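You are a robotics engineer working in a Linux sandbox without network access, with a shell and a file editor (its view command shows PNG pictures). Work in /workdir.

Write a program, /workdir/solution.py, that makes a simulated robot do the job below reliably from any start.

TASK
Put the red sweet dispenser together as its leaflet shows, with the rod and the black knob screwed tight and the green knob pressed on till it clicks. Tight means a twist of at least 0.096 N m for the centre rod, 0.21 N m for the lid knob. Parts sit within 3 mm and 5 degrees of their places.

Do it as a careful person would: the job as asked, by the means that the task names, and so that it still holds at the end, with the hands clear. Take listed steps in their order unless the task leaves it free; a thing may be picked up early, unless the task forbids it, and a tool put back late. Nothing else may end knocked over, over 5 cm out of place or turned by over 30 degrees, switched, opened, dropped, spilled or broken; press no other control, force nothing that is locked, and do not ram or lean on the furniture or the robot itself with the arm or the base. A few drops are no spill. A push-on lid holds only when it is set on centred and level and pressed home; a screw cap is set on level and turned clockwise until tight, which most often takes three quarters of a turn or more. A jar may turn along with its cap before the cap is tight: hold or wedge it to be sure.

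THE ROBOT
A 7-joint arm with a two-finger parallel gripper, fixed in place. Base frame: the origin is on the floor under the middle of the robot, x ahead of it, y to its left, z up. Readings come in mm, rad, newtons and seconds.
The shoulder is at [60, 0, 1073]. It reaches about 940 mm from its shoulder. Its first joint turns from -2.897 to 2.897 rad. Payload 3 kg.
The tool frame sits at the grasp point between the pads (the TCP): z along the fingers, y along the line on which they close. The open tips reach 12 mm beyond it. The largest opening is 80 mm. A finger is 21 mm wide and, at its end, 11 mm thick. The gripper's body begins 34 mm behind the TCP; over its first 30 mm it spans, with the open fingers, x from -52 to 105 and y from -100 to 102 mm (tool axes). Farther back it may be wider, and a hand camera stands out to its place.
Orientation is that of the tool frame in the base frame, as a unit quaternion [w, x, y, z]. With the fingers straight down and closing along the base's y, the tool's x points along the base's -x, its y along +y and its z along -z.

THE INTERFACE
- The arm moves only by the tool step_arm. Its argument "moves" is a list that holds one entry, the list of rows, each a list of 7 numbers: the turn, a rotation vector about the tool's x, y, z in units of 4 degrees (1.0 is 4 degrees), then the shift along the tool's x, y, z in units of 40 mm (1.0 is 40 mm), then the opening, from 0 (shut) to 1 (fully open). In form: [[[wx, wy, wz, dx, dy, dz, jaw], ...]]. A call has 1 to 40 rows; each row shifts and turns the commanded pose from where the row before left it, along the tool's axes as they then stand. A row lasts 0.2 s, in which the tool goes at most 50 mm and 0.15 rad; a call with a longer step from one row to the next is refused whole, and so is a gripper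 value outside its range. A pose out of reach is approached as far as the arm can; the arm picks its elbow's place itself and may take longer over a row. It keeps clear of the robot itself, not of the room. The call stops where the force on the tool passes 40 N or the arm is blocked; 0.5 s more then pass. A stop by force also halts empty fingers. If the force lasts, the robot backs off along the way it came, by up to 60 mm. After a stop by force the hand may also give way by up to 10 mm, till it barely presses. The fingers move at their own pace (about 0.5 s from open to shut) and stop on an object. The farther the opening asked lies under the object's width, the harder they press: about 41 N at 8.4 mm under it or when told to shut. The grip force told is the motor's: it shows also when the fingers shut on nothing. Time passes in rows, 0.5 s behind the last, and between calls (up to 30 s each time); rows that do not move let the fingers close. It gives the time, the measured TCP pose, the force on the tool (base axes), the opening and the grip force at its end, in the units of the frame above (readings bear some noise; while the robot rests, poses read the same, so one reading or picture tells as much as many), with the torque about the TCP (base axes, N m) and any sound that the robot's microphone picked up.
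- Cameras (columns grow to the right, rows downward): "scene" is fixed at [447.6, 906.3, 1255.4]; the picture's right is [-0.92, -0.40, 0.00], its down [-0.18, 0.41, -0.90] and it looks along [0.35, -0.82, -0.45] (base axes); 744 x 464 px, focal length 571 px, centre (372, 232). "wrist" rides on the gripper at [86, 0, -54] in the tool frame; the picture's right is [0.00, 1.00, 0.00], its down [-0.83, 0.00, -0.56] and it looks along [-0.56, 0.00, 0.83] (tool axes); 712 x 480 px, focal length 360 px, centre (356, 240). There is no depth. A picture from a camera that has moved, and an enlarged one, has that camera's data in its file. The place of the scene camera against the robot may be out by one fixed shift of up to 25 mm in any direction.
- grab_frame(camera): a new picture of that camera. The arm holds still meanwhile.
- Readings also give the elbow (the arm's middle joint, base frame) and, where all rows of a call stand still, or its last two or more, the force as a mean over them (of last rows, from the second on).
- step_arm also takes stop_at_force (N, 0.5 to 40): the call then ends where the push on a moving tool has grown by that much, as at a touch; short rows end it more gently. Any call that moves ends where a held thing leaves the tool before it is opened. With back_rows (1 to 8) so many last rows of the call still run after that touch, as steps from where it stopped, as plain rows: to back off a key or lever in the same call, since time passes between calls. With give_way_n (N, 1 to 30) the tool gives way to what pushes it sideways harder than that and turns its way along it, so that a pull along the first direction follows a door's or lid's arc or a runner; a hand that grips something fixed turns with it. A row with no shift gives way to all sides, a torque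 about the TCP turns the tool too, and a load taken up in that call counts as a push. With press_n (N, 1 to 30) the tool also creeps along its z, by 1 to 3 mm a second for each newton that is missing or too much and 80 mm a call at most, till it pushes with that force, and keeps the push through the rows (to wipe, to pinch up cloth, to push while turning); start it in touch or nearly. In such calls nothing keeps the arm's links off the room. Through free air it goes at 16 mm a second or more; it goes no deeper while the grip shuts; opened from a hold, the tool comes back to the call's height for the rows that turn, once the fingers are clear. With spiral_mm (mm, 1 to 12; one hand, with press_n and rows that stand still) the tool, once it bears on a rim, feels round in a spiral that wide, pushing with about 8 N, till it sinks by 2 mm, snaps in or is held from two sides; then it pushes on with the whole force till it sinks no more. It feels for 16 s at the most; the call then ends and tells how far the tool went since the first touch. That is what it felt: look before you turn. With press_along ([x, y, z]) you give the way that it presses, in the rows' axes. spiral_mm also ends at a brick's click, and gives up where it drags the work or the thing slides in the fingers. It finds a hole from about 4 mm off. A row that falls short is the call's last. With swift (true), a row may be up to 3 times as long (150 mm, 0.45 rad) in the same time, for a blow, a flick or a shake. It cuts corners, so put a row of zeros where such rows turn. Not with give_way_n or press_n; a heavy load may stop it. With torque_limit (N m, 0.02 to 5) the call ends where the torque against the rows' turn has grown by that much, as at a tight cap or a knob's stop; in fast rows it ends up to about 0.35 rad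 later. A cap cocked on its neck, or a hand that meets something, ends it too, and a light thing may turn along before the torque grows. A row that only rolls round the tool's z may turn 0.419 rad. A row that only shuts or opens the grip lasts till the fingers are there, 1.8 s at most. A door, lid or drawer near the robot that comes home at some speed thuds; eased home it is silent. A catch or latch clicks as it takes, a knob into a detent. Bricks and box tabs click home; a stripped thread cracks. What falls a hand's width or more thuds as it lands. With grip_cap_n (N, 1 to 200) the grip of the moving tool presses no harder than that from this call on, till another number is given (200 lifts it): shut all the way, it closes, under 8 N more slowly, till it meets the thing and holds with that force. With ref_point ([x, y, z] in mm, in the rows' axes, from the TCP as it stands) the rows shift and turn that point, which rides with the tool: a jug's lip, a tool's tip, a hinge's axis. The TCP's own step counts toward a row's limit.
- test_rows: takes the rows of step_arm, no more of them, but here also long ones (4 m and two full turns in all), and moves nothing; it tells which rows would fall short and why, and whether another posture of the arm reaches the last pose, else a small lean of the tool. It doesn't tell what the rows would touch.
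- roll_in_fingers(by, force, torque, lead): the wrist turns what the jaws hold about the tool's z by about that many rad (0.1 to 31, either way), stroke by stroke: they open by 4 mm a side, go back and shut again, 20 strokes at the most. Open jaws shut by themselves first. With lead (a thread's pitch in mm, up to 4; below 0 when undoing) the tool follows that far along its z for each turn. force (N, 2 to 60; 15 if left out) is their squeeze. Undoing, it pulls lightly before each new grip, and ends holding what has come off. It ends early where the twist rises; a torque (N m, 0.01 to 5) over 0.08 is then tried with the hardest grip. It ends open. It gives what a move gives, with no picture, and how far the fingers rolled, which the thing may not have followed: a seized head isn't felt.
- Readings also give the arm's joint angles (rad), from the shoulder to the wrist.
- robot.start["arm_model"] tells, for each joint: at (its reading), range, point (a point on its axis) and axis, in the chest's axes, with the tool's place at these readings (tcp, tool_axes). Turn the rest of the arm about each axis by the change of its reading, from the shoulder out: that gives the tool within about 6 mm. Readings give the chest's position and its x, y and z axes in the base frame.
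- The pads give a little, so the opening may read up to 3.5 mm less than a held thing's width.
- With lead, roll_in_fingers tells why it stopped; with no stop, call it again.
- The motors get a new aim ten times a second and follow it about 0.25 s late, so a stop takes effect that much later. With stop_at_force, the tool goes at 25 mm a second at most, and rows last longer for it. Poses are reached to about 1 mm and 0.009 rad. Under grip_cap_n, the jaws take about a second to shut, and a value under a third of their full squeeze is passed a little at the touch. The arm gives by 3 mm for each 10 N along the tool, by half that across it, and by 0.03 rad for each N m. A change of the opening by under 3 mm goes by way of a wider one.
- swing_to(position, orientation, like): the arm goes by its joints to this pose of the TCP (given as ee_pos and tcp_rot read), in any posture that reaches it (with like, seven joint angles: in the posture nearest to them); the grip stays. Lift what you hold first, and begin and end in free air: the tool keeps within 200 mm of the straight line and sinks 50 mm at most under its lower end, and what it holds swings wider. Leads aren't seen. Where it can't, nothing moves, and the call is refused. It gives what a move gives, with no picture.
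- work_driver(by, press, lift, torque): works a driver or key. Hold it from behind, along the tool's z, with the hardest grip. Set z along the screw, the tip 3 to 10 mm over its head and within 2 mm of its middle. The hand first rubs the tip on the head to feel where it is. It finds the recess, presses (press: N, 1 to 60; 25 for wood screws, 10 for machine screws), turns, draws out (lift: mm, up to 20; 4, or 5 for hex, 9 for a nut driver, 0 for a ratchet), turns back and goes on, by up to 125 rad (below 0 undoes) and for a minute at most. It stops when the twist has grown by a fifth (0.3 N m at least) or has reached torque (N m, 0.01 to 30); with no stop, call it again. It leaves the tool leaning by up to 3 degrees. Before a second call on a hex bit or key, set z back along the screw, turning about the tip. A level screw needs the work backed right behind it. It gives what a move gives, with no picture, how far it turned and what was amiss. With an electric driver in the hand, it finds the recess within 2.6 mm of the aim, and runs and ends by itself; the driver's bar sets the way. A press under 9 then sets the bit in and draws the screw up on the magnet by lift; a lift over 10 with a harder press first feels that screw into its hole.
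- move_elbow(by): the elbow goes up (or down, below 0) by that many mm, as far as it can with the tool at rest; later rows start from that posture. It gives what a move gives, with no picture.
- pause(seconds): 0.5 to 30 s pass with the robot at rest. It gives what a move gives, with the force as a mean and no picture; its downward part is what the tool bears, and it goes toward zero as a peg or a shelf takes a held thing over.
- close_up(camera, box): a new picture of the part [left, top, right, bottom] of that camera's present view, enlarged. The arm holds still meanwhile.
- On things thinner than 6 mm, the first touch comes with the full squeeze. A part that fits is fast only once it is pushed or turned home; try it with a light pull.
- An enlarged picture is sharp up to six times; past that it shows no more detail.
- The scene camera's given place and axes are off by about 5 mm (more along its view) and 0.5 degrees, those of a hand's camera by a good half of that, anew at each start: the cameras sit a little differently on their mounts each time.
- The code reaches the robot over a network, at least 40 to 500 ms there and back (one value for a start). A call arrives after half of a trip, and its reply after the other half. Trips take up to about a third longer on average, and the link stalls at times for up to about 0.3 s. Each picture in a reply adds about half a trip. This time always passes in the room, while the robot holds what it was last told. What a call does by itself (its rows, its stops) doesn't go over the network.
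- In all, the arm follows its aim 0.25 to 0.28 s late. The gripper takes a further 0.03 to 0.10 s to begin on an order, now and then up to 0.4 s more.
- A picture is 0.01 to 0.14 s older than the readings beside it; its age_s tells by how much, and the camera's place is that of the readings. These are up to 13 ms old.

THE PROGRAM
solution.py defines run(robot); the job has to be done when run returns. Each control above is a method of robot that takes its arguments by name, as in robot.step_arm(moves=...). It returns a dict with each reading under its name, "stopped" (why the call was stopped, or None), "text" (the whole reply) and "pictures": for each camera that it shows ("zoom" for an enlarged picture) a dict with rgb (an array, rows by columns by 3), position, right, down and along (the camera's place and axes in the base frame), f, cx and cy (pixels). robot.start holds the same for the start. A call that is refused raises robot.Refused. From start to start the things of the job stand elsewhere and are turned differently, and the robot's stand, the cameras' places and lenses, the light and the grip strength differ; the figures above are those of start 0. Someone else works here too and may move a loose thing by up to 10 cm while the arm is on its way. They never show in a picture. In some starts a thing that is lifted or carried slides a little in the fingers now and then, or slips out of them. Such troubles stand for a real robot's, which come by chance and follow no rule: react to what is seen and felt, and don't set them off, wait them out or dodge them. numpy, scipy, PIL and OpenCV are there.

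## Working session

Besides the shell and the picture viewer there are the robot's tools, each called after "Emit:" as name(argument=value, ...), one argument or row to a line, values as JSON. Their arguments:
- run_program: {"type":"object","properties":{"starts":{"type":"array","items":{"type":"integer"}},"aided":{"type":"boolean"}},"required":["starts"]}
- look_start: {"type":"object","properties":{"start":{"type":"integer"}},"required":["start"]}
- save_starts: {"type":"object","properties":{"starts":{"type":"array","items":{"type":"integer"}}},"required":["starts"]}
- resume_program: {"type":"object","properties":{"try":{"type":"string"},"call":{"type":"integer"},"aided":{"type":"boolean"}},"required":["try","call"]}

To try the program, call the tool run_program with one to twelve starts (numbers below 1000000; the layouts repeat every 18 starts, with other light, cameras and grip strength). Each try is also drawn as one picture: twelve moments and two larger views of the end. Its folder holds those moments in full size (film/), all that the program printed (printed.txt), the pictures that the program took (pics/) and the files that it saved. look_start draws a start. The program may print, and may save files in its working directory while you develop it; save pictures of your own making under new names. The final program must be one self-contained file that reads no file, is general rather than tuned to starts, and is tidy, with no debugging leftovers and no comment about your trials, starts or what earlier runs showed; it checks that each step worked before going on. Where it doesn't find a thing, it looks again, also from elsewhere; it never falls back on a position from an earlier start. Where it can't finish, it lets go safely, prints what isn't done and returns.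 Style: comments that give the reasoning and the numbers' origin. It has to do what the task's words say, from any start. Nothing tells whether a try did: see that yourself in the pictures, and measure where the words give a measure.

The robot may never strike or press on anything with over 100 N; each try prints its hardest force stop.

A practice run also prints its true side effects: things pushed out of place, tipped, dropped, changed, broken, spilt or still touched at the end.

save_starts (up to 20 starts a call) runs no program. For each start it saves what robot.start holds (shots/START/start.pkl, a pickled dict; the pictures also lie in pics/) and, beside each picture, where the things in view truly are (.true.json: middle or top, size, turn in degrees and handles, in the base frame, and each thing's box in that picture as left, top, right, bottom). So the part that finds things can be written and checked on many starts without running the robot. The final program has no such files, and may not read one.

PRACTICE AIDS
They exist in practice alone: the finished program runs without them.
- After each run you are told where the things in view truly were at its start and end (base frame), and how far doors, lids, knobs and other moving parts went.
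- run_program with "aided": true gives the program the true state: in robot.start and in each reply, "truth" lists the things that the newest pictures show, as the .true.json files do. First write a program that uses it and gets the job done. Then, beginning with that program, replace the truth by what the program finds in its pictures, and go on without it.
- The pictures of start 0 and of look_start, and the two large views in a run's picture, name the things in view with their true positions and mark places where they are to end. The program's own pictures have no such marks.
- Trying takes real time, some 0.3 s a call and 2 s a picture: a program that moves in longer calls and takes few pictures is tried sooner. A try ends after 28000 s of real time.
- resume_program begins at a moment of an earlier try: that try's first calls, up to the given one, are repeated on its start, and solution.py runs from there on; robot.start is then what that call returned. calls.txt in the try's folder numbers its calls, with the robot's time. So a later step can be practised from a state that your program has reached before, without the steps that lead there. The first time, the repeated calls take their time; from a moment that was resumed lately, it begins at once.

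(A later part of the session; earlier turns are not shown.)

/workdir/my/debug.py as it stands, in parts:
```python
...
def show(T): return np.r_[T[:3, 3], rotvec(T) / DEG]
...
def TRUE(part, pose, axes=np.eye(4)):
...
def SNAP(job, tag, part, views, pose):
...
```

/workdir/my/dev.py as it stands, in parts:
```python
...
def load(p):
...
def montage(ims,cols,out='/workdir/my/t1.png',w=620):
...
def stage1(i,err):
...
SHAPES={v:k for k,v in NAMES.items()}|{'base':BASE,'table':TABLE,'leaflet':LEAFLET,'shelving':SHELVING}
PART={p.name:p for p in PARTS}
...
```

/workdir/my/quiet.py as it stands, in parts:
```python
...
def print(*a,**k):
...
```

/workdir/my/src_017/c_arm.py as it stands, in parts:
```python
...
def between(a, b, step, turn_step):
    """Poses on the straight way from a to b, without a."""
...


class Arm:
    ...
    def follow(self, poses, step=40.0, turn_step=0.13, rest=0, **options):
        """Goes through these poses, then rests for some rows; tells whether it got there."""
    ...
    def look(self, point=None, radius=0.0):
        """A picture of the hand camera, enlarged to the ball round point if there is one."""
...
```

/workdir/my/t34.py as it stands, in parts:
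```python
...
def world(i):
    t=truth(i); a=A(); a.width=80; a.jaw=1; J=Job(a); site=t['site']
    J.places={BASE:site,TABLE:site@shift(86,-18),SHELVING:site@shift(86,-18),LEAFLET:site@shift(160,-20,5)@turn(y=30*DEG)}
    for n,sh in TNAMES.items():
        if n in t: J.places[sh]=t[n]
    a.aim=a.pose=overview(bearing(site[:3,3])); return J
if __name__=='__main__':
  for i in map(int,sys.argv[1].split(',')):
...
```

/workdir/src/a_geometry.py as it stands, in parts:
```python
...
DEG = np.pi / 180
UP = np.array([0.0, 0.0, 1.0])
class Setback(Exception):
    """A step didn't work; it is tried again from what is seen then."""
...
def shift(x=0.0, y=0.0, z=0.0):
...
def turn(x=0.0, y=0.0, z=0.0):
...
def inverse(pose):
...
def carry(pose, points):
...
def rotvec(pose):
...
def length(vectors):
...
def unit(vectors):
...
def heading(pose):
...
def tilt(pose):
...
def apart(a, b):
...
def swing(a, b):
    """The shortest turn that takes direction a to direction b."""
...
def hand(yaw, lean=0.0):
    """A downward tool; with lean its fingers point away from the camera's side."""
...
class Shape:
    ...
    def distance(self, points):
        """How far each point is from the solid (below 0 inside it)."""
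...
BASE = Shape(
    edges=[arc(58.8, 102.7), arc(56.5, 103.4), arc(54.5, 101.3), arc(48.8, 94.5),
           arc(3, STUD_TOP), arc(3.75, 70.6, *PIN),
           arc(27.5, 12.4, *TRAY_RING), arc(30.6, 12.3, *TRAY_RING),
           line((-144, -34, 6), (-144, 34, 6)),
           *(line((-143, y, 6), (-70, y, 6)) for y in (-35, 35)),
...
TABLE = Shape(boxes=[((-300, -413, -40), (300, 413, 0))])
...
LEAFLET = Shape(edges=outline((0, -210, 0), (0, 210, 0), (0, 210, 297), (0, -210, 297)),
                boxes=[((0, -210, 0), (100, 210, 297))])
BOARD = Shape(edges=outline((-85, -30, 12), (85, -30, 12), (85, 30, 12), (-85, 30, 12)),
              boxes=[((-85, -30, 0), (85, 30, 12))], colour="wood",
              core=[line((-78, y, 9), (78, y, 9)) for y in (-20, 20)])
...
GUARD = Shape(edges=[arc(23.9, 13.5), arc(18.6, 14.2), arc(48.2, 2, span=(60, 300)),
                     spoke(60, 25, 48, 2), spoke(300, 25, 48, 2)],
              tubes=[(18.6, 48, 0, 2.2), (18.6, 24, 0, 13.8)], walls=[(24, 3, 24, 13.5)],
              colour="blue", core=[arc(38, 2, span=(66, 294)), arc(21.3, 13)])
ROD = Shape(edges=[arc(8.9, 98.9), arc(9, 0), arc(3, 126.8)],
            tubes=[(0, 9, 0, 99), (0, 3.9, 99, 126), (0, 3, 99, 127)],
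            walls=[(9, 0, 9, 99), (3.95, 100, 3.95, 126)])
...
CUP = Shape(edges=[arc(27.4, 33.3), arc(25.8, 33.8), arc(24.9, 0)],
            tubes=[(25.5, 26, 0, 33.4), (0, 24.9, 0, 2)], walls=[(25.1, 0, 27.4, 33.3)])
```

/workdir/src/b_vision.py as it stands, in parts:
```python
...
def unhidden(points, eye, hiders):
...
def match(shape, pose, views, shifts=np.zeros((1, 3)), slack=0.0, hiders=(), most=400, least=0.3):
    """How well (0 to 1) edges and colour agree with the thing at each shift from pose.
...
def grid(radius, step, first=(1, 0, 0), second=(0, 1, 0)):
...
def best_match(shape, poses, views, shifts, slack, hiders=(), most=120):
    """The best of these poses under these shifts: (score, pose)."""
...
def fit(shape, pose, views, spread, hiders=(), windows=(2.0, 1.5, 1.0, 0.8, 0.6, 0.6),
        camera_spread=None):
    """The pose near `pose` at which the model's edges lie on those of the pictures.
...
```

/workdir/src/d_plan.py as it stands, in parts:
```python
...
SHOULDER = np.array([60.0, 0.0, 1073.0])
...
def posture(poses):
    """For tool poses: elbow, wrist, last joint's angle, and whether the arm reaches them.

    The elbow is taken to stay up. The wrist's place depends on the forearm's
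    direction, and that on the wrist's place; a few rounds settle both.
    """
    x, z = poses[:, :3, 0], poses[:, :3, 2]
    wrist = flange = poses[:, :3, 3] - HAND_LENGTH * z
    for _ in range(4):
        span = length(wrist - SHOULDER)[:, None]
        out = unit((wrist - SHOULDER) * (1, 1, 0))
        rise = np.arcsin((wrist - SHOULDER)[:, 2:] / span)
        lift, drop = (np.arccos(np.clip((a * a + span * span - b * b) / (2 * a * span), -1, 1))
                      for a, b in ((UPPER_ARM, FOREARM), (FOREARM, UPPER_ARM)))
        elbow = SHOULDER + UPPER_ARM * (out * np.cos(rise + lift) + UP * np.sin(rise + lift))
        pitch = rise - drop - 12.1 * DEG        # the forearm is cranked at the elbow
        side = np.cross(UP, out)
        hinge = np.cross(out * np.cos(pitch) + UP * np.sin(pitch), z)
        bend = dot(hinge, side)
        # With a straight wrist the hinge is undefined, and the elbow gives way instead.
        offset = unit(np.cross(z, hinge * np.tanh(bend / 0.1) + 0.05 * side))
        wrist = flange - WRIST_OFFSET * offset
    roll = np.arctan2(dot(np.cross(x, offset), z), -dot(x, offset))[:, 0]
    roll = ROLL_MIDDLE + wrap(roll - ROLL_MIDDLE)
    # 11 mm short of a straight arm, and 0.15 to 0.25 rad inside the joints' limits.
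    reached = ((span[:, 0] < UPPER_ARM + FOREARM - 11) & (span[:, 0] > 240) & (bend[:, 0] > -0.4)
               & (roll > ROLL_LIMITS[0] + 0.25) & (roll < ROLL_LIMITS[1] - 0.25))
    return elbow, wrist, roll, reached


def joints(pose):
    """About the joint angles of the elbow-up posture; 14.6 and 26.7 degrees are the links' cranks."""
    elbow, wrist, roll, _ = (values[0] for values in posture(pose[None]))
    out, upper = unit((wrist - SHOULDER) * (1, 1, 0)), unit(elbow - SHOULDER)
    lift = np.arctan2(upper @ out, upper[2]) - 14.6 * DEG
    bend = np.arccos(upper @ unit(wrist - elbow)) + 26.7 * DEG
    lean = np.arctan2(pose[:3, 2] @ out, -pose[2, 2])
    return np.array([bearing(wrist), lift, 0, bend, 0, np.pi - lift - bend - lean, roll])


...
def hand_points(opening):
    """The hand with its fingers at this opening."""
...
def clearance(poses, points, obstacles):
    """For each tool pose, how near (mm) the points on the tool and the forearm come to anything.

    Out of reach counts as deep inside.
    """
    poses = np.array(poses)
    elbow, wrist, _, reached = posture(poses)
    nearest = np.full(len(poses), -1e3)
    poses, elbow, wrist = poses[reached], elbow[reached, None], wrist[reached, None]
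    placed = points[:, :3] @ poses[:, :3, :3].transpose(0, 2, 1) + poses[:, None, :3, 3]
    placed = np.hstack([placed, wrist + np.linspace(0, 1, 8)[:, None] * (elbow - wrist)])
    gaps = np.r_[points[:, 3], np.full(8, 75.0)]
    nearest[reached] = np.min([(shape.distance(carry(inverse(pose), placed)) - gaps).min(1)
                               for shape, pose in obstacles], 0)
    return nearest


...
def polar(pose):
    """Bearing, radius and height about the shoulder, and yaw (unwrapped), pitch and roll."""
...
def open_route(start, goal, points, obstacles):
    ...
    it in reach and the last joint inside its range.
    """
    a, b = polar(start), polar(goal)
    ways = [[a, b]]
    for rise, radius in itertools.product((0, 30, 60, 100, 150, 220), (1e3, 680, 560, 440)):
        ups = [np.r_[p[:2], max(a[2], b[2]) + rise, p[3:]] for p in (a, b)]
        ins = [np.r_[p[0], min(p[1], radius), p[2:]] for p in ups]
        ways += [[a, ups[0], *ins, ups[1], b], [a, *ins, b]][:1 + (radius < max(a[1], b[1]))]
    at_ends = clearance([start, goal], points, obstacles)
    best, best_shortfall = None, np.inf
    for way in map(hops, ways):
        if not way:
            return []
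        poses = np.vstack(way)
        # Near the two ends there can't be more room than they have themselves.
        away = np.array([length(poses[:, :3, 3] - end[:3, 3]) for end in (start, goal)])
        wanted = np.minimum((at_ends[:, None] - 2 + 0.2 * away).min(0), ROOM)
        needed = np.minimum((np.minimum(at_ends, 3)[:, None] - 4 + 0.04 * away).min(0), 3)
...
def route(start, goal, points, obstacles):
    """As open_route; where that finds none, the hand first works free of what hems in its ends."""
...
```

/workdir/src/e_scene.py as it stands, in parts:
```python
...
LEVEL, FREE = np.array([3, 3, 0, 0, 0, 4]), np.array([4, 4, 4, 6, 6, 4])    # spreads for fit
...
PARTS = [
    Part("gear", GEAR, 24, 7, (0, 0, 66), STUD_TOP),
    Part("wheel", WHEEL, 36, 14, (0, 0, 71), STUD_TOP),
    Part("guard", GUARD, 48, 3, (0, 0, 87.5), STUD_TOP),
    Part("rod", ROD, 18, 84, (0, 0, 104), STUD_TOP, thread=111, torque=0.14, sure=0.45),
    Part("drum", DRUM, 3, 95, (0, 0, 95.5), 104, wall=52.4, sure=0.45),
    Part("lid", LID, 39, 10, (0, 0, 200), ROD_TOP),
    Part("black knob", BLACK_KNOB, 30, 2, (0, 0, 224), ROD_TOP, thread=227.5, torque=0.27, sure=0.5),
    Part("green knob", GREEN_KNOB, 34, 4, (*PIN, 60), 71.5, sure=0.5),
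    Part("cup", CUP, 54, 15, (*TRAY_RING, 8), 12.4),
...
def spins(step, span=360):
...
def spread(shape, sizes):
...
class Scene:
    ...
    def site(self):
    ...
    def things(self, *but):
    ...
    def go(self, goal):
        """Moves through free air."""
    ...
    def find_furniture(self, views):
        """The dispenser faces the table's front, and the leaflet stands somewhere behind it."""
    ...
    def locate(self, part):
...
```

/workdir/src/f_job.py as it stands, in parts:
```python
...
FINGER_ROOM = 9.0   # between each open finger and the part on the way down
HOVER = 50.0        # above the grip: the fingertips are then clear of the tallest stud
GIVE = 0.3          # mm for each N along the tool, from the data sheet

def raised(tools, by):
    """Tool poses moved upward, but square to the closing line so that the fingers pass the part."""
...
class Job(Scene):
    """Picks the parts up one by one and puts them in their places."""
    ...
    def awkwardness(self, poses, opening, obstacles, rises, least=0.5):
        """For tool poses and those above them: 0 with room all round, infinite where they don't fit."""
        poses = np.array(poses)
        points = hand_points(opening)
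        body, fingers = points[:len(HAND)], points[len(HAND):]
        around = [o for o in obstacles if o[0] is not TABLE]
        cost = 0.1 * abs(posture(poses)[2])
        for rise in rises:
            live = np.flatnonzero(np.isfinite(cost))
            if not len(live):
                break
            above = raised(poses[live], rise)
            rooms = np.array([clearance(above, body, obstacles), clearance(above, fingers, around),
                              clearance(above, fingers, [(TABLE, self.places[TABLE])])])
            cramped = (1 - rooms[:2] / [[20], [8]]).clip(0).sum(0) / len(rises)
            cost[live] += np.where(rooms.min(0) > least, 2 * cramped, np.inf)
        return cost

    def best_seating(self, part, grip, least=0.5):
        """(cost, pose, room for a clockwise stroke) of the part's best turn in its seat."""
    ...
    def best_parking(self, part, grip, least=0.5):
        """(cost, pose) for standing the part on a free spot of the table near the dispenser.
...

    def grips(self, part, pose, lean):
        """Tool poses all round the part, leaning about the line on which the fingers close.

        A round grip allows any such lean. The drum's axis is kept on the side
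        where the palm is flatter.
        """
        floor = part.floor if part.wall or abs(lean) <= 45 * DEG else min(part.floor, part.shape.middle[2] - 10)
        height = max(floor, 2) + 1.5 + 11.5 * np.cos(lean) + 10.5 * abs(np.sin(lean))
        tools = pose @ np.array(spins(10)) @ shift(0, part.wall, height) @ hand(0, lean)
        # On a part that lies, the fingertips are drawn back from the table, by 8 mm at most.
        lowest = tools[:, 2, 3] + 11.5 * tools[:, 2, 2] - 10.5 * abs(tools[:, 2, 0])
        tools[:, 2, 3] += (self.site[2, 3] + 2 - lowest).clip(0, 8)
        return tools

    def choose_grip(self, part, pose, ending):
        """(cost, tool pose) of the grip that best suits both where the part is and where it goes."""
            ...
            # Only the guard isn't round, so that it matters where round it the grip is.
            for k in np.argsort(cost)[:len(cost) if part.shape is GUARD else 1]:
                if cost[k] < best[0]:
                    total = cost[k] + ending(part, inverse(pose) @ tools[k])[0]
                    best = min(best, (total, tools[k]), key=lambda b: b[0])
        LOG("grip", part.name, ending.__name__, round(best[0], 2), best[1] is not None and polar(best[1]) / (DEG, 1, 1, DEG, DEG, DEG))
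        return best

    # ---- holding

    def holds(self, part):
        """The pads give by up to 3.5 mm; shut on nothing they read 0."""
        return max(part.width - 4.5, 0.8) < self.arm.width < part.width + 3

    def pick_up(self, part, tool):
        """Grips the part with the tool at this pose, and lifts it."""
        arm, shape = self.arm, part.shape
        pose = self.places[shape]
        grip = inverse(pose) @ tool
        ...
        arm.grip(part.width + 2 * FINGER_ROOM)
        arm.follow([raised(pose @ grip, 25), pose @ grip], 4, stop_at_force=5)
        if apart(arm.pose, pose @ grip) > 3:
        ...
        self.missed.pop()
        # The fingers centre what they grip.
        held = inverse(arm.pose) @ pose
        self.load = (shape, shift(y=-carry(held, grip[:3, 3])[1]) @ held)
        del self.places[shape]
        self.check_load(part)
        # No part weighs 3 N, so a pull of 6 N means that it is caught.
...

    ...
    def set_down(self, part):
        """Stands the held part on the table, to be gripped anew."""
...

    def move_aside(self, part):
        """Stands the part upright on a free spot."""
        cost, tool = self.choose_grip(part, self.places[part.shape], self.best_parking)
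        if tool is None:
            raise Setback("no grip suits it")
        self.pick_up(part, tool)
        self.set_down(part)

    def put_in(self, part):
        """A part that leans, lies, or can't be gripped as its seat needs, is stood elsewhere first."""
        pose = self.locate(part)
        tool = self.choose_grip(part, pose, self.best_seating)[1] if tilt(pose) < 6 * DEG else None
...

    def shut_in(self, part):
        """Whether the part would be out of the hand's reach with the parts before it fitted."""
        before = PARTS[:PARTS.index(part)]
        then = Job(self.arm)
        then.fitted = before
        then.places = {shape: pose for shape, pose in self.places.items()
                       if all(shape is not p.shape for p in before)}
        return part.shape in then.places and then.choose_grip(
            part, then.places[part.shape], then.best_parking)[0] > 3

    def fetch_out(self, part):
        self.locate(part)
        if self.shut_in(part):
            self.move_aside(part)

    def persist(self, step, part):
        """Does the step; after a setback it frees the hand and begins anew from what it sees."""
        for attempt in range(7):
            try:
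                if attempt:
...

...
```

```bash
cd /workdir; cat > my/t35.py <<'E'
src=open('my/t34.py').read().split("if __name__")[0]; exec(src)
for i,name in ((12,'green knob'),(16,'green knob'),(8,'cup')):
    J=world(i); p=PART[name]; k=PARTS.index(p); J.fitted=PARTS[:k]
    for q in J.fitted: J.places.pop(q.shape,None)
    pose=J.places[p.shape]; c,tool=J.choose_grip(p,pose,J.best_seating); g=inverse(pose)@tool; c2,seat,st=J.best_seating(p,g)
    hv=shift(*(-6 if p.shape is CUP else 0)*J.site[:3,0]+(p.entry-p.seat[2,3]+10)*UP)@seat@g
    D=(DEG,1,1,DEG,DEG,DEG)
    print(i,'tool',polar(tool)/D,joints(tool),'hover',polar(hv)/D,joints(hv))
    for dz in (0,50,100,150,200,250):
        T=np.array([shift(z=dz)@tool,shift(z=dz)@hv]); e,w,r,ok=posture(T); print('  ',dz,length(w-SHOULDER),r,ok,clearance(T,hand_points(52),J.things(p.shape)))
for i in (0,6,11,14):
    J=world(i); J.fitted=PARTS[:3]
    for q in J.fitted: J.places.pop(q.shape,None)
    for n in ('black knob','green knob'):
        p=PART[n]; pose=J.places[p.shape]; c,tool=J.choose_grip(p,pose,J.best_parking)
        print(i,n,carry(inverse(J.site),pose[:3,3]),c,tool is not None and (polar(tool)/D, show(inverse(J.site)@J.best_parking(p,inverse(pose)@tool)[1])[:3], route(J.arm.aim,raised(tool,HOVER),hand_points(80),J.things()) is not None))
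E
export OMP_NUM_THREADS=1 OPENBLAS_NUM_THREADS=1; timeout 560 python3 -u my/t35.py
```

```text
12 tool [ 64.48 417.77 760.94 -51.48 -35.    -0.  ] [ 1.58  0.67  0.    2.53  0.   -0.21  0.16] hover [ 54.95 600.06 842.44  80.05 -35.     0.  ] [ 0.84  0.52  0.    2.    0.    0.59 -2.19]
   0 [373.51 520.85] [ 0.16 -2.19] [ True  True] [ 5.91 19.85]
   50 [362.55 516.29] [ 0.01 -2.11] [ True  True] [55.91 17.97]
   100 [348.2  516.47] [-3.67 -2.04] [False  True] [-1000.      24.27]
   150 [305.11 521.42] [ 2.04 -1.97] [False  True] [-1000.      47.17]
   200 [299.06 531.02] [ 1.84 -1.9 ] [False  True] [-1000.      88.37]
   250 [303.25 544.99] [ 1.67 -1.83] [ True  True] [123.62 126.59]
16 tool [ 53.78 407.83 761.06 -56.78 -45.    -0.  ] [ 1.47  0.79  0.    2.46  0.   -0.16  0.21] hover [ 59.53 610.56 842.56  45.47 -45.     0.  ] [0.71 0.47 0.   2.21 0.   0.06 0.52]
   0 [394.91 548.11] [0.21 0.52] [ True  True] [5.85 7.83]
   50 [373.99 491.39] [ 0.14 -2.3 ] [ True  True] [43.85 12.63]
   100 [343.02 468.78] [-3.45 -1.96] [False  True] [-1000.       7.83]
   150 [302.79 466.96] [ 2.32 -1.83] [False  True] [-1000.      36.24]
   200 [297.41 469.37] [ 2.15 -1.7 ] [False  True] [-1000.      78.89]
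   250 [300.02 477.12] [ 1.98 -1.57] [False  True] [-1000.     115.85]
8 tool [ 20.34 457.52 771.36 -34.34 -25.     0.  ] [ 0.64  0.54  0.    2.55  0.   -0.24 -0.01] hover [ 57.82 437.44 793.76 -22.82 -25.     0.  ] [ 1.22  0.42  0.    2.72  0.   -0.36  0.05]
   0 [366.23 315.59] [-0.01  0.05] [ True  True] [16.95 14.16]
   50 [367.03 314.18] [-0.27 -0.23] [ True  True] [66.95 27.57]
   100 [341.24 298.84] [1.64 1.18] [ True  True] [116.95  24.07]
   150 [324.02 288.94] [1.35 0.95] [ True  True] [130.52  40.51]
   200 [321.26 292.27] [1.16 0.78] [ True  True] [148.71  56.36]
   250 [330.23 307.06] [1.03 0.69] [ True  True] [145.66  97.98]
0 black knob [119.5 -90.5   0. ] 1.7780014445262888 (array([  1.01, 793.12, 757.9 , 169.99,  20.  ,   0.  ]), array([-74., 222.,   0.]), True)
0 green knob [ -15.5 -288.5    0. ] 0.004893059205133854 (array([-15.62, 683.24, 757.  ,  -1.38,   0.  ,   0.  ]), array([-74., 222.,   0.]), True)
6 black knob [ 130.91 -377.76    0.  ] inf False
6 green knob [105.46  26.7    0.  ] inf False
11 black knob [108.99 -68.75   0.  ] 1.6013974752092381 (array([ 51.89, 654.55, 757.33,   1.11,  15.  ,   0.  ]), array([-111.99,  179.99,    0.  ]), True)
11 green knob [ 118.18 -135.93    0.  ] 0.7014776022665662 (array([ 45.98, 659.12, 757.  ,   1.02,  -0.  ,   0.  ]), array([-111.99,  179.99,    0.  ]), True)
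14 black knob [109.5  22.5   0. ] inf False
14 green knob [ 140.5 -284.5    0. ] 0.25467478429721535 (array([-16.75, 797.87, 757.87,  17.75,  -5.  ,   0.  ]), array([-74., 182.,   0.]), True)
```

```bash
cd /workdir; cat > my/t36.py <<'E'
src=open('my/t34.py').read().split("if __name__")[0]; exec(src)
cals=pickle.load(open('my/cals.pkl','rb'))
out={}
for i in range(18):
    J=world(i); c=cals[i]; err=[x for x in c if getattr(x,'shape',None)==(6,)][0]; site=[x for x in c if getattr(x,'shape',None)==(4,4)][0]
    V=stage1(i,err.copy()); J.places={BASE:site}; J.find_furniture([V[0]]+V[6:])
    print(i,show(inverse(site)@J.places[TABLE]).round(),LEAFLET in J.places and show(inverse(site)@J.places[LEAFLET]).round())
    out[i]=inverse(site)@J.places[LEAFLET] if LEAFLET in J.places else None
pickle.dump(out,open('my/leaflets.pkl','wb'))
E
export OMP_NUM_THREADS=1 OPENBLAS_NUM_THREADS=1; timeout 560 python3 -u my/t36.py
```

```text
0 [ 86. -20.   0.   0.   0.   0.] [173. -35.   5.  -0.  30.  -0.]
1 [ 84. -21.   0.   0.   0.   0.] [159. -29.   5.  -0.  30.   1.]
2 [ 86. -20.   0.   0.   0.  -0.] [169.  -4.   5.  -0.  30.   1.]
3 [ 85. -20.   0.   0.   0.  -0.] [159.  10.   6.   0.  30.  -1.]
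4 [ 87. -19.   0.   0.   0.   0.] [167. -20.   5.   0.  30.   0.]
5 [ 85. -22.   0.   0.   0.  -0.] [159. -69.   6.  -1.  30.   1.]
6 [ 87. -20.   0.   0.   0.  -0.] [170. -18.   5.   0.  30.  -1.]
7 [ 87. -20.   0.   0.   0.  -0.] [172.   1.   5.   0.  30.  -0.]
8 [ 87. -21.   0.   0.   0.  -0.] [165. -32.   5.  -1.  30.   2.]
9 [ 86. -20.   0.   0.   0.  -0.] [172. -12.   4.  -0.  30.   1.]
10 [ 86. -21.   0.   0.   0.   0.] [161. -17.   5.   0.  30.  -1.]
11 [ 87. -20.   0.   0.   0.   0.] [155.  98.   6.   0.  30.   0.]
12 [ 85. -21.   0.   0.   0.  -0.] [153. -72.   5.  -0.  30.   1.]
13 [ 84. -20.   0.   0.   0.  -0.] [165. -21.   5.   0.  30.  -1.]
14 [ 85. -19.   0.   0.   0.  -0.] [171. -24.   5.   0.  30.  -1.]
15 [ 87. -21.   0.   0.   0.  -0.] [162.  13.   5.  -1.  30.   3.]
16 [ 84. -19.   0.   0.   0.   0.] [153. -27.   5.   1.  30.  -4.]
17 [ 87. -20.   0.   0.   0.   0.] [160.  -0.   5.   0.  30.  -1.]
```

```bash
cd /workdir; sed -i 's/LEAFLET:site@shift(160,-20,5)@turn(y=30\*DEG)/LEAFLET:site@pickle.load(open("my\/leaflets.pkl","rb"))[i]/' my/t34.py; cat > my/t37.py <<'E'
src=open('my/t34.py').read().split("if __name__")[0]; exec(src)
for i,n in ((6,'green knob'),(6,'black knob'),(14,'black knob'),(1,'black knob')):
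    J=world(i); J.fitted=PARTS[:3]
    for q in J.fitted: J.places.pop(q.shape,None)
    p=PART[n]; pose=J.places[p.shape]; print(i,n,carry(inverse(J.site),pose[:3,3]),J.choose_grip(p,pose,J.best_parking)[0])
    obs=J.things(p.shape)
    for off,up in ((0,0),(0,5),(15,0),(15,5)):
        res=[]
        pts=hand_points(p.width+2*FINGER_ROOM+2*off if off==0 else min(80,p.width+2*off+12))
        for lean in np.arange(-45,46,5)*DEG:
            h=p.floor+1.5+11.5*np.cos(lean)+10.5*abs(np.sin(lean))+up
            for o in {off,-off}:
                T=shift(*pose[:3,3])@turn(z=heading(J.site))@np.array(spins(5))@shift(0,o,h)@hand(0,lean)
                c=np.min([clearance(raised(T,r),pts,[x for x in obs]) for r in (0,20,50)],0); k=c.argmax(); res.append((round(c[k],1),round(lean/DEG),k*5-180,o,int((c>0.5).sum())))
        print('   ',off,up,sorted(res)[::-1][:4])
E
export OMP_NUM_THREADS=1 OPENBLAS_NUM_THREADS=1; timeout 560 python3 -u my/t37.py
```

```text
6 green knob [105.46  26.7    0.  ] inf
    0 0 [(-2.1, -20, -30, 0, 0), (-4.5, -15, -30, 0, 0), (-7.9, 0, -155, 0, 0), (-8.0, -10, -25, 0, 0)]
    0 5 [(-0.6, -20, -30, 0, 0), (-4.5, -15, -30, 0, 0), (-6.0, -10, 15, 0, 0), (-6.6, -5, 170, 0, 0)]
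    15 0 [(1.5, -15, -25, 15, 1), (-0.4, -10, -20, 15, 0), (-1.5, -5, -20, 15, 0), (-3.6, -25, -30, -15, 0)]
    15 5 [(1.5, -15, -25, 15, 1), (-0.4, -10, -20, 15, 0), (-1.5, -5, -20, 15, 0), (-1.6, -20, -30, -15, 0)]
6 black knob [ 130.91 -377.76    0.  ] inf
    0 0 [(-5.6, 0, -90, 0, 0), (-5.7, 5, -100, 0, 0), (-5.7, -5, 80, 0, 0), (-5.7, -25, 55, 0, 0)]
    0 5 [(-5.5, 0, -115, 0, 0), (-5.7, 5, -100, 0, 0), (-5.7, -5, 80, 0, 0), (-5.7, -25, 55, 0, 0)]
    15 0 [(-3.8, 10, -60, 15, 0), (-3.8, -10, 120, -15, 0), (-4.0, 15, -60, 15, 0), (-4.0, -15, 120, -15, 0)]
    15 5 [(-3.5, -25, 50, 15, 0), (-3.7, 5, -60, 15, 0), (-3.7, -5, 120, -15, 0), (-3.8, 10, -60, 15, 0)]
14 black knob [109.5  22.5   0. ] inf
    0 0 [(-2.7, -15, -30, 0, 0), (-3.3, -10, -30, 0, 0), (-7.6, -5, -30, 0, 0), (-9.6, 0, -35, 0, 0)]
    0 5 [(-2.3, -15, -30, 0, 0), (-3.3, -10, -30, 0, 0), (-6.8, 0, 145, 0, 0), (-7.6, -5, -30, 0, 0)]
    15 0 [(1.4, -10, -25, 15, 1), (-1.9, -5, -25, 15, 0), (-4.5, 0, -20, 15, 0), (-6.0, 5, -20, 15, 0)]
    15 5 [(2.4, -10, -25, 15, 1), (-1.9, -5, -25, 15, 0), (-4.5, 0, -20, 15, 0), (-4.5, -15, 35, 15, 0)]
1 black knob [  72.5 -384.5    0. ] inf
    0 0 [(0.3, 15, -70, 0, 0), (0.3, -15, 110, 0, 0), (0.1, 20, -65, 0, 0), (-1.7, -20, 110, 0, 0)]
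    0 5 [(1.9, -10, 75, 0, 4), (1.9, -15, 75, 0, 4), (1.2, -5, 80, 0, 1), (1.1, 10, -70, 0, 1)]
    15 0 [(1.6, -20, 70, -15, 1), (0.6, 20, -110, 15, 1), (0.3, 25, -70, -15, 0), (0.3, -25, 110, 15, 0)]
    15 5 [(2.8, -20, 70, -15, 2), (2.5, -15, 75, -15, 2), (2.2, 15, -105, 15, 1), (2.2, -10, 110, -15, 3)]
```

```bash
cd /workdir; cat > my/t38.py <<'E'
src=open('my/t34.py').read().split("if __name__")[0]; exec(src)
N={**{v:k for k,v in SHAPES.items()}}
for i,n,lean,yaw,o in ((6,'green knob',-20,-30,0),(6,'black knob',0,-90,0),(14,'black knob',-15,-30,0),(1,'black knob',15,-70,0),(1,'black knob',0,-90,0),(1,'black knob',0,90,0)):
    J=world(i); J.fitted=PARTS[:3]
    for q in J.fitted: J.places.pop(q.shape,None)
    p=PART[n]; pose=J.places[p.shape]; lean*=DEG
    h=p.floor+1.5+11.5*np.cos(lean)+10.5*abs(np.sin(lean)); pts=hand_points(p.width+18)
    T=shift(*pose[:3,3])@turn(z=heading(J.site)+yaw*DEG)@shift(0,o,h)@hand(0,lean)
    print(i,n,carry(inverse(J.site),pose[:3,3]),polar(T)/(DEG,1,1,DEG,DEG,DEG),posture(T[None])[3], 'board',show(inverse(J.site)@J.places[BOARD]).round())
    for sh,P in J.things(p.shape):
        for r in (0,20,50):
            d=sh.distance(carry(inverse(P)@raised(T,r),pts[:,:3]))-pts[:,3]
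            if d.min()<4: print('    ',N[sh],r,round(d.min(),1),pts[d.argmin()])
E
export OMP_NUM_THREADS=1 OPENBLAS_NUM_THREADS=1; timeout 560 python3 -u my/t38.py; python3 - <<'E'
import json,glob
for f in glob.glob('/workdir/shots/6/pics/*.true.json'):
    for x in json.load(open(f))['things']:
        if 'knob' in x['name'] or 'board' in x['name']: print(x)
E
```

```text
6 green knob [105.46  26.7    0.  ] [ 62.84 731.68 759.9  -47.84  20.     0.  ] [ True] board [  75. -302.    0.    0.    0.  -87.]
     base 0 -0.6 [ 94. -14. -49.   4.]
     base 20 0.1 [ 32.  -81.6 -46.    5. ]
     leaflet 0 -2.1 [-32. 102. -46.   5.]
6 black knob [ 130.91 -377.76    0.  ] [ 30.98 744.13 755.   -75.98   0.    -0.  ] [ True] board [  75. -302.    0.    0.    0.  -87.]
     table 0 4.0 [10.5 24.  11.   0. ]
     rod 0 -5.6 [ 23. -51. -34.   2.]
     rod 20 -5.6 [ 23. -51. -34.   2.]
     rod 50 -5.6 [ 23. -51. -34.   2.]
     board 0 -4.0 [  0. -30.  11.   0.]
14 black knob [109.5  22.5   0. ] [  6.   737.03 757.33 -36.    15.    -0.  ] [ True] board [  54. -284.    0.    0.    0.  -85.]
     base 0 -2.3 [ 94. -14. -49.   4.]
     base 20 1.1 [ 79. -14. -49.   4.]
     table 0 4.0 [-10.5  24.   11.    0. ]
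     leaflet 0 -2.7 [-32. 102. -46.   5.]
1 black knob [  72.5 -384.5    0. ] [-27.06 725.41 757.33 -42.94 -15.     0.  ] [ True] board [  66. -236.    0.    0.    0.  -77.]
     table 0 4.0 [10.5 24.  11.   0. ]
     shelving 0 0.3 [ -32. -102.  -46.    5.]
     green knob 0 1.0 [ 10.5 -48.   -3.    0. ]
1 black knob [  72.5 -384.5    0. ] [-27.06 725.41 755.   -62.94  -0.     0.  ] [ True] board [  66. -236.    0.    0.    0.  -77.]
     table 0 4.0 [10.5 24.  11.   0. ]
     shelving 0 -1.5 [-52. -19. -46.   4.]
     shelving 50 1.7 [   0.    0. -250.   62.]
     rod 0 -13.0 [ 75.   0. -82.  22.]
     rod 20 -11.2 [ 75.   0. -82.  22.]
     rod 50 -5.2 [ 75.   0. -82.  22.]
     green knob 0 -4.7 [ 10.5 -48.   -3.    0. ]
1 black knob [  72.5 -384.5    0. ] [-27.06 725.41 755.   117.06  -0.     0.  ] [ True] board [  66. -236.    0.    0.    0.  -77.]
     table 0 4.0 [10.5 24.  11.   0. ]
     shelving 0 -5.0 [ 94. -14. -49.   4.]
     shelving 50 1.7 [   0.    0. -250.   62.]
     green knob 0 -4.7 [-10.5  48.   -3.    0. ]
{'name': 'lid knob', 'centre': [698.0, 383.0, 750.0], 'size': [30.0, 30.0, 20.0], 'yaw': -84.0, 'tilt': 0, 'foot_top_z': [740.0, 760.0], 'box': [491, 328, 518, 352]}
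{'name': 'turning knob', 'centre': [394.0, 651.0, 752.0], 'size': [34.0, 34.0, 24.0], 'yaw': -109.0, 'tilt': 0, 'foot_top_z': [740.0, 764.0]}
{'name': 'peg board', 'centre': [605.0, 397.0, 754.0], 'size': [170.0, 60.0, 28.0], 'yaw': -42.0, 'tilt': 0, 'foot_top_z': [740.0, 768.0], 'box': [461, 228, 612, 336]}
{'name': 'lid knob', 'centre': [698.0, 383.0, 750.0], 'size': [30.0, 30.0, 20.0], 'yaw': -84.0, 'tilt': 0, 'foot_top_z': [740.0, 760.0], 'box': [445, 247, 460, 258]}
{'name': 'turning knob', 'centre': [394.0, 651.0, 752.0], 'size': [34.0, 34.0, 24.0], 'yaw': -109.0, 'tilt': 0, 'foot_top_z': [740.0, 764.0], 'box': [290, 283, 311, 302]}
{'name': 'peg board', 'centre': [605.0, 397.0, 754.0], 'size': [170.0, 60.0, 28.0], 'yaw': -42.0, 'tilt': 0, 'foot_top_z': [740.0, 768.0], 'box': [415, 254, 487, 280]}
```

```bash
cd /workdir; python3 - <<'E'
exec(open('/workdir/my/dev.py').read())
ims=[]
for i in (6,1,14):
    d='/workdir/runs/%s_start%d/'%('010' if i<9 else '011',i); F=sorted(glob.glob(d+'pics/*_wrist.png'))[1:]
    for f in (F[0],F[6],F[7],F[8]): ims.append(cv2.imread(f))
montage(ims,4,w=440)
E
```

```text
(no output)
```

View /workdir/my/t1.png

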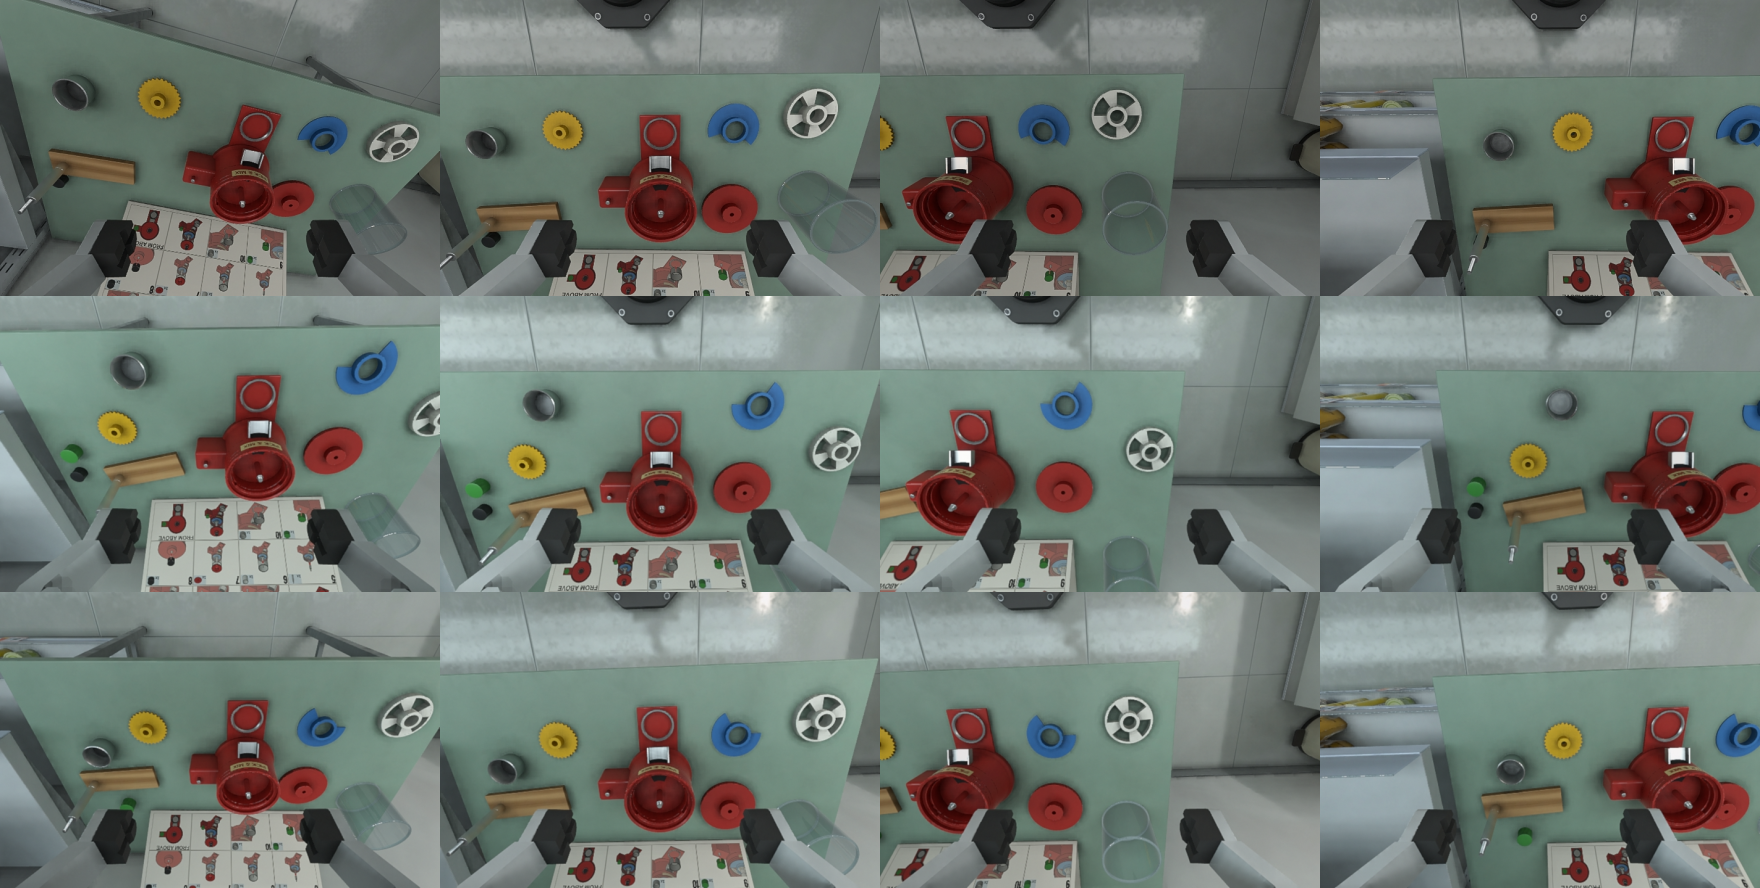

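```bash
cd /workdir; python3 - <<'E'
def sub(path, old, new):
    s=open(path).read(); assert s.count(old)==1,(path,old,s.count(old)); open(path,'w').write(s.replace(old,new))
def cut(path, start, end, new):
    s=open(path).read(); a=s.index(start); b=s.index(end,a) if end else len(s); open(path,'w').write(s[:a]+new+s[b:])
D='src/d_plan.py'
sub(D,'''"""For tool poses: elbow, wrist, last joint's angle, and whether the arm reaches them.''','''"""For tool poses: elbow, wrist, its bend (as a sine), last joint's angle, and whether in reach.''')
sub(D,'return elbow, wrist, roll, reached','return elbow, wrist, bend[:, 0], roll, reached')
sub(D,'elbow, wrist, roll, _ = (values','elbow, wrist, _, roll, _ = (values')
sub(D,'elbow, wrist, _, reached = posture(poses)','elbow, wrist, _, _, reached = posture(poses)')
sub(D,'''    at_ends = clearance([start, goal], points, obstacles)
''','''    # Where a lean would fold the wrist too far on the way, the hand goes upright in between.
    ways += [[a, *(p * (1, 1, 1, 1, 0, 0) for p in way[1:-1]), b] for way in ways[1:]]
    at_ends = clearance([start, goal], points, obstacles)
''')
sub(D,'''    placed = points[:, :3] @ poses[:, :3, :3].transpose(0, 2, 1) + poses[:, None, :3, 3]
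''','''    placed = points[:, :3] @ poses[:, :3, :3].transpose(0, 2, 1) + poses[:, None, :3, 3]
''')
J='src/f_job.py'
sub(J,'''        cost = 0.1 * abs(posture(poses)[2])
''','''        # A nearly straight wrist has to spin for small moves.
        _, _, bend, roll, _ = posture(poses)
        cost = 0.1 * abs(roll) + 3 * (0.2 - bend).clip(0)
''')
cut(J,'    def grips(','    # ---- holding','''    def grip_at(self, part, pose, yaw, lean, roll=0.0, offset=(0, 0, 0)):
        """A tool pose on the part. It leans about the line on which the fingers close.

        A round grip allows any such lean. The drum's axis is kept on the side
        where the palm is flatter, and a rod that lies is held near its middle.
        """
        floor = ROD.middle[2] if part.shape is ROD and tilt(pose) > 45 * DEG else part.floor
        height = floor + 1.5 + 11.5 * np.cos(lean) + 10.5 * abs(np.sin(lean))
        tool = pose @ turn(z=yaw) @ shift(*offset) @ shift(0, part.wall, height) @ hand(0, lean) @ turn(x=roll)
        # On a part that lies, the fingertips are drawn back from the table, by 8 mm at most.
        lowest = tool[2, 3] + 11.5 * tool[2, 2] - 10.5 * abs(tool[2, 0])
        return shift(z=np.clip(self.site[2, 3] + 2 - lowest, 0, 8)) @ tool

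    def regret(self, tools):
        """The cost of trying again what has failed."""
        return np.array([2.0 * sum(apart(tool, old) < 20 and length(rotvec(inverse(tool) @ old)) < 0.4
                                   for old in self.missed) for tool in tools])

    def choose_grip(self, part, pose, ending):
        """(cost, tool pose) of the grip that best suits both where the part is and where it goes."""
        # A screw is started by turning the hand round it, which needs a nearly upright hand.
        screwing = part.torque and ending == self.best_seating
        best = (np.inf, None)
        for lean in sorted(np.arange(-90, 91, 5) * DEG, key=abs):
            leaning = abs(lean) * (5 if screwing else 1.5)
            if leaning > best[0] or abs(lean) > tilt(pose) + (11 if screwing else 46) * DEG:
                break
            tools = [self.grip_at(part, pose, yaw, lean) for yaw in np.arange(0, 360, 10) * DEG]
            cost = leaning + self.regret(tools) + self.awkwardness(
                tools, part.width + 2 * FINGER_ROOM, self.things(part.shape), (0, 20, HOVER))
            # Only the guard isn't round, so that it matters where round it the grip is.
            for k in np.argsort(cost)[:len(cost) if part.shape is GUARD else 1]:
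                if cost[k] < best[0]:
                    total = cost[k] + ending(part, inverse(pose) @ tools[k])[0]
                    best = min(best, (total, tools[k]), key=lambda b: b[0])
        LOG("grip", part.name, ending.__name__, round(best[0], 2), best[1] is not None and polar(best[1]) / (DEG, 1, 1, DEG, DEG, DEG))
        return best

    def cramped_grip(self, part, pose):
        """(tool pose, opening) for a part that is hemmed in: a search for the grip with most room.

        A low part may be gripped high, a little askew, and off centre, so that the
        closing fingers drag it along; 7 mm of it stay between the pads.
        """
        low = part.shape.middle[2] < 20
        spare = min(2 * part.shape.middle[2] - part.floor - 8.5, 9)
        # Yaw, lean, roll, and the offsets along the pads, along the closing line and upward.
        limits = np.array([np.inf, 45 * DEG, 15 * DEG * low, 5, min(18, 36 - part.width / 2) * low, spare])
        obstacles = [o for o in self.things(part.shape) if o[0] is not TABLE]
        random = np.random.default_rng(len(self.missed))

        def opening(x):
            return part.width + 2 * abs(x[4]) + 8 + 20 * abs(x[2])

        def rated(x):
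            x = x.clip(-limits, limits)
            x[5] = np.clip(x[5], 0, max(spare - part.width / 2 * abs(x[2]), 0))
            tool, points = self.grip_at(part, pose, *x[:3], x[3:]), hand_points(opening(x))
            room = min(clearance([raised(tool, rise) for rise in (0, 20, HOVER)], points, obstacles).min(),
                       clearance([tool], points, [(TABLE, self.places[TABLE])])[0] + 3)
            return min(room, 8) - length(x[2:] * (4, 0.1, 0.04, 0.1)) - self.regret([tool])[0], room, x, tool

        sizes = np.r_[np.pi, limits[1:]]
        found = [rated(random.uniform(-1, 1, 6) * sizes) for _ in range(600)]
        for scale in (0.3, 0.25, 0.2, 0.15, 0.1, 0.07):
            found = sorted(found, key=lambda f: -f[0])[:20]
            found += [rated(f[2] + scale * random.normal(size=6) * sizes * (0.2, 0.5, 1, 1, 1, 1))
                      for f in found for _ in range(10)]
        _, room, x, tool = max(found, key=lambda f: f[0])
        LOG("cramped", part.name, round(room, 1), x / (DEG, DEG, DEG, 1, 1, 1), polar(tool) / (DEG, 1, 1, DEG, DEG, DEG))
        if room < -1:
            raise Setback("no grip suits it")
        return tool, opening(x)

''')
cut(J,'    def pick_up(','        arm.follow([raised(pose @ grip, 25)','''    def last_look(self, part):
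        """Where the part is now, in case it was moved while the arm was on its way."""
        shape, pose, hiders = part.shape, self.places[part.shape], self.hiders(part.shape)
        views = [self.arm.look(carry(pose, shape.middle), shape.radius + 15)]
        if unhidden(carry(pose, shape.hull), views[0].eye, hiders).mean() < 0.5:
            LOG("last look hidden")
            return pose
        seen = best_match(shape, [pose], views, grid(6, 0.5), 0.5, hiders)[1]
        seen = fit(shape, seen, views, spread(shape, LEVEL / 2), hiders, (1, 0.8, 0.6, 0.6))
        score = match(shape, seen, views, slack=0.6, hiders=hiders)[0]
        SNAP(self, "last look", part, views, seen)
        LOG("last look", round(score, 2), show(inverse(pose) @ seen)[[0, 1, 5]], TRUE(part, seen))
        if score < part.sure:
            raise Setback("it isn't where it was")
        return seen

    def pick_up(self, part, tool, opening=None):
        """Grips the part with the tool at this pose, and lifts it."""
        arm, shape = self.arm, part.shape
        grip = inverse(self.places[shape]) @ tool
        self.missed.append(tool)        # until it has worked
        self.go(raised(tool, HOVER))
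        pose = self.places[shape] = self.last_look(part)
        arm.grip(opening or part.width + 2 * FINGER_ROOM)
''')
cut(J,'        # The fingers centre what they grip.','        del self.places[shape]\n        self.check_load','''        # The pads square and centre what they grip.
        held = inverse(arm.pose) @ pose
        point = carry(held, grip[2, 3] * UP)
        self.load = (shape, shift(point[0], -part.wall, point[2]) @ shift(*-point) @ held)
        if not part.wall:
            self.load = (shape, shift(point[0], 0, point[2]) @ swing(held[:3, 2], unit(held[:3, 2] * (1, 0, 1)))
                         @ shift(*-point) @ held)
''')
sub(J,'''        self.load = (shape, shift(point[0], -part.wall, point[2]) @ shift(*-point) @ held)
        if not part.wall:
            self.load = (shape, shift(point[0], 0, point[2]) @ swing(held[:3, 2], unit(held[:3, 2] * (1, 0, 1)))
                         @ shift(*-point) @ held)
''','''        squared = swing(held[:3, 2], unit(held[:3, 2] * (1, 0, 1)))
        self.load = (shape, shift(point[0], -part.wall, point[2]) @ squared @ shift(*-point) @ held)
''')
cut(J,'    def move_aside(','    def put_in(','''    def move_aside(self, part):
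        """Stands the part upright on a free spot."""
        pose = self.places[part.shape]
        cost, tool = self.choose_grip(part, pose, self.best_parking)
        if cost < CRAMPED + 1.5 * tilt(pose):
            self.pick_up(part, tool)
        else:
            self.pick_up(part, *self.cramped_grip(part, pose))
        self.set_down(part)

''')
sub(J,'GIVE = 0.3 ','CRAMPED = 2.5       # the cost of a grip with only a few mm round both fingers and hand\nGIVE = 0.3 ')
cut(J,'    def shut_in(','    def persist(','''    def shut_in(self, part):
        """Whether the dispenser, once it is tall, may keep the hand from the part."""
        if part.shape not in self.places:
            return True
        before = PARTS[:PARTS.index(part)]
        then = Job(self.arm)
        then.fitted = before
        then.places = {shape: pose for shape, pose in self.places.items()
                       if all(shape is not p.shape for p in before)}
        pose = self.places[part.shape]
        # Its radius and half the hand's length make 160 mm.
        return apart(pose, self.site) < 190 and then.choose_grip(part, pose, then.best_parking)[0] > CRAMPED

    def fetch_out(self, part):
        self.locate(part)
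        if self.shut_in(part):
            self.move_aside(part)

''')
E
grep -n "posture(" src/*.py; cat > my/t39.py <<'E'
src=open('my/t34.py').read().split("if __name__")[0]; exec(src)
LOG=print
for i,n,k in ((6,'green knob',3),(6,'black knob',6),(14,'black knob',3),(1,'black knob',6),(0,'black knob',3),(11,'black knob',3)):
    J=world(i); J.fitted=PARTS[:k]
    for q in J.fitted: J.places.pop(q.shape,None)
    p=PART[n]; pose=J.places[p.shape]; t=time.time(); print(i,n); J.choose_grip(p,pose,J.best_parking)
    for rep in range(2):
        try: tool,op=J.cramped_grip(p,pose); J.missed.append(shift(z=1000)); print('   ',round(op),route(J.arm.aim,raised(tool,HOVER),hand_points(80),J.things()) is not None,round(J.best_parking(p,inverse(pose)@tool)[0],2),round(time.time()-t))
        except Setback as e: print(e)
E
export OMP_NUM_THREADS=1 OPENBLAS_NUM_THREADS=1; (timeout 560 python3 -u my/t34.py 0,1,4,6,8,11,12,13,14,16,17 > /tmp/a.txt 2>&1 &) ; timeout 560 python3 -u my/t39.py; sleep 200; cat /tmp/a.txt
```

```text
src/d_plan.py:15:def posture(poses):
src/d_plan.py:47:    elbow, wrist, _, roll, _ = (values[0] for values in posture(pose[None]))
src/d_plan.py:90:    elbow, wrist, _, _, reached = posture(poses)
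src/f_job.py:34:        _, _, bend, roll, _ = posture(poses)
6 green knob
grip green knob best_parking inf False
cramped green knob 2.1 [ 36.22 -31.11  -7.53  -1.59 -16.44   5.85] [ 62.01 718.9  766.62 -44.8   31.11   7.53]
    78 True 0.03 32
cramped green knob 3.9 [ 39.34 -14.98  -1.47   3.39  14.97   5.7 ] [ 63.51 744.35 765.03 -43.18  14.98   1.47]
    72 True 0.02 58
6 black knob
grip black knob best_parking inf False
cramped black knob 8.1 [152.79 -40.87  -0.77  -2.91  13.48   5.9 ] [ 30.15 735.34 764.97 128.64  40.87   0.77]
    65 True 0.01 23
cramped black knob 8.0 [160.16 -39.11  -7.66   1.68  10.89   5.9 ] [ 30.47 735.3  764.94 135.69  39.11   7.66]
    62 True 0.02 44
14 black knob
grip black knob best_parking inf False
cramped black knob 5.0 [-157.62   -3.72    4.4     3.78   18.      3.41] [  7.1  748.62 759.06 -27.72   3.72  -4.4 ]
    76 True 0.01 19
cramped black knob 4.8 [-157.89  -11.18    4.15   -4.35   18.      1.78] [  7.39 741.51 758.59 -28.28  11.18  -4.15]
    75 True 0.01 39
1 black knob
grip black knob best_parking 1.8 [-27.06 725.41 758.94  93.06  35.     0.  ]
cramped black knob 8.1 [176.17 -31.52  -3.07   2.8   -6.11   4.26] [-26.77 731.   763.05  98.94  31.52   3.07]
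    51 True 0.01 16
cramped black knob 8.1 [-187.14  -30.6    -1.61    1.24   -0.23    5.11] [-26.96 725.51 763.85  95.82  30.6    1.61]
    39 True 0.0 35
0 black knob
grip black knob best_parking 1.2 [  1.01 793.12 757.33 149.99  15.     0.  ]
cramped black knob 8.2 [-143.71  -18.18    0.2    -1.31    0.21    1.31] [  0.95 794.09 759.02 146.34  18.18  -0.2 ]
    38 True 0.01 20
cramped black knob 8.2 [-145.78  -14.44   -0.12   -0.29    2.4     1.3 ] [  0.86 791.96 758.56 144.36  14.44   0.12]
    43 True 0.01 40
11 black knob
grip black knob best_parking 1.71 [ 51.89 654.55 756.65   1.11  10.     0.  ]
cramped black knob 8.1 [-140.87   -1.58    3.06    3.34   16.99    3.64] [ 50.91 641.21 758.92 141.22   1.58  -3.06]
    73 True 0.01 22
cramped black knob 8.0 [-142.11   -2.74    5.54    1.58    8.27    5.38] [ 51.43 647.96 760.87 139.46   2.74  -5.54]
    56 True 0.0 44
0 gea 1.6/20; whe 0.2/0; gua 0.3/0; shut:['black knob']; rod 0.9/-5; dru 1.3/-30; lid 0.7/20; bla PARK inf; gre 2.5/-30; cup 1.8/-10 64
1 gea 0.4/0; whe 0.2/0; gua 0.5/0; shut:[]; rod 0.4/0; dru 0.8/-10; lid 0.0/0; bla PARK 1.8; gre 2.6/-25; cup 2.5/-10 39
4 gea 0.6/0; whe 0.2/0; gua 1.2/-10; shut:[]; rod 0.4/0; dru 0.5/0; lid 0.1/0; bla 0.7/0; gre 2.9/-20; cup 2.4/-25 36
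6 gea 0.4/0; whe 0.2/0; gua 0.3/0; shut:['green knob']; rod 0.7/0; dru 0.5/0; lid 0.5/15; bla PARK inf; gre PARK inf; cup 1.9/-20 33
8 gea 0.5/0; whe 0.2/0; gua 0.5/0; shut:[]; rod 0.4/0; dru 0.5/0; lid 0.3/10; bla 0.6/0; gre 2.8/-20; cup 2.6/-10 36
11 gea 0.5/0; whe 0.2/0; gua 0.2/0; shut:['black knob']; rod 0.5/0; dru 0.5/0; lid 0.4/15; bla PARK inf; gre 3.9/-25; cup 2.8/-10 38
12 gea 0.5/0; whe 0.2/0; gua 0.4/0; shut:[]; rod 0.4/0; dru 0.6/0; lid 0.5/15; bla 0.6/0; gre 2.5/-35 NOWAY1; cup 2.1/-20 65
13 gea 0.4/0; whe 0.2/0; gua 0.2/0; shut:[]; rod 0.4/0; dru 0.9/-20; lid 0.0/0; bla 1.0/0; gre 2.0/-35 NOWAY1; cup 1.9/-25 58
14 gea 0.5/0; whe 0.2/0; gua 0.4/0; shut:['black knob']; rod 0.5/0; dru 0.6/0; lid 0.4/10; bla PARK inf; gre 2.8/-25; cup 2.1/-10 33
```

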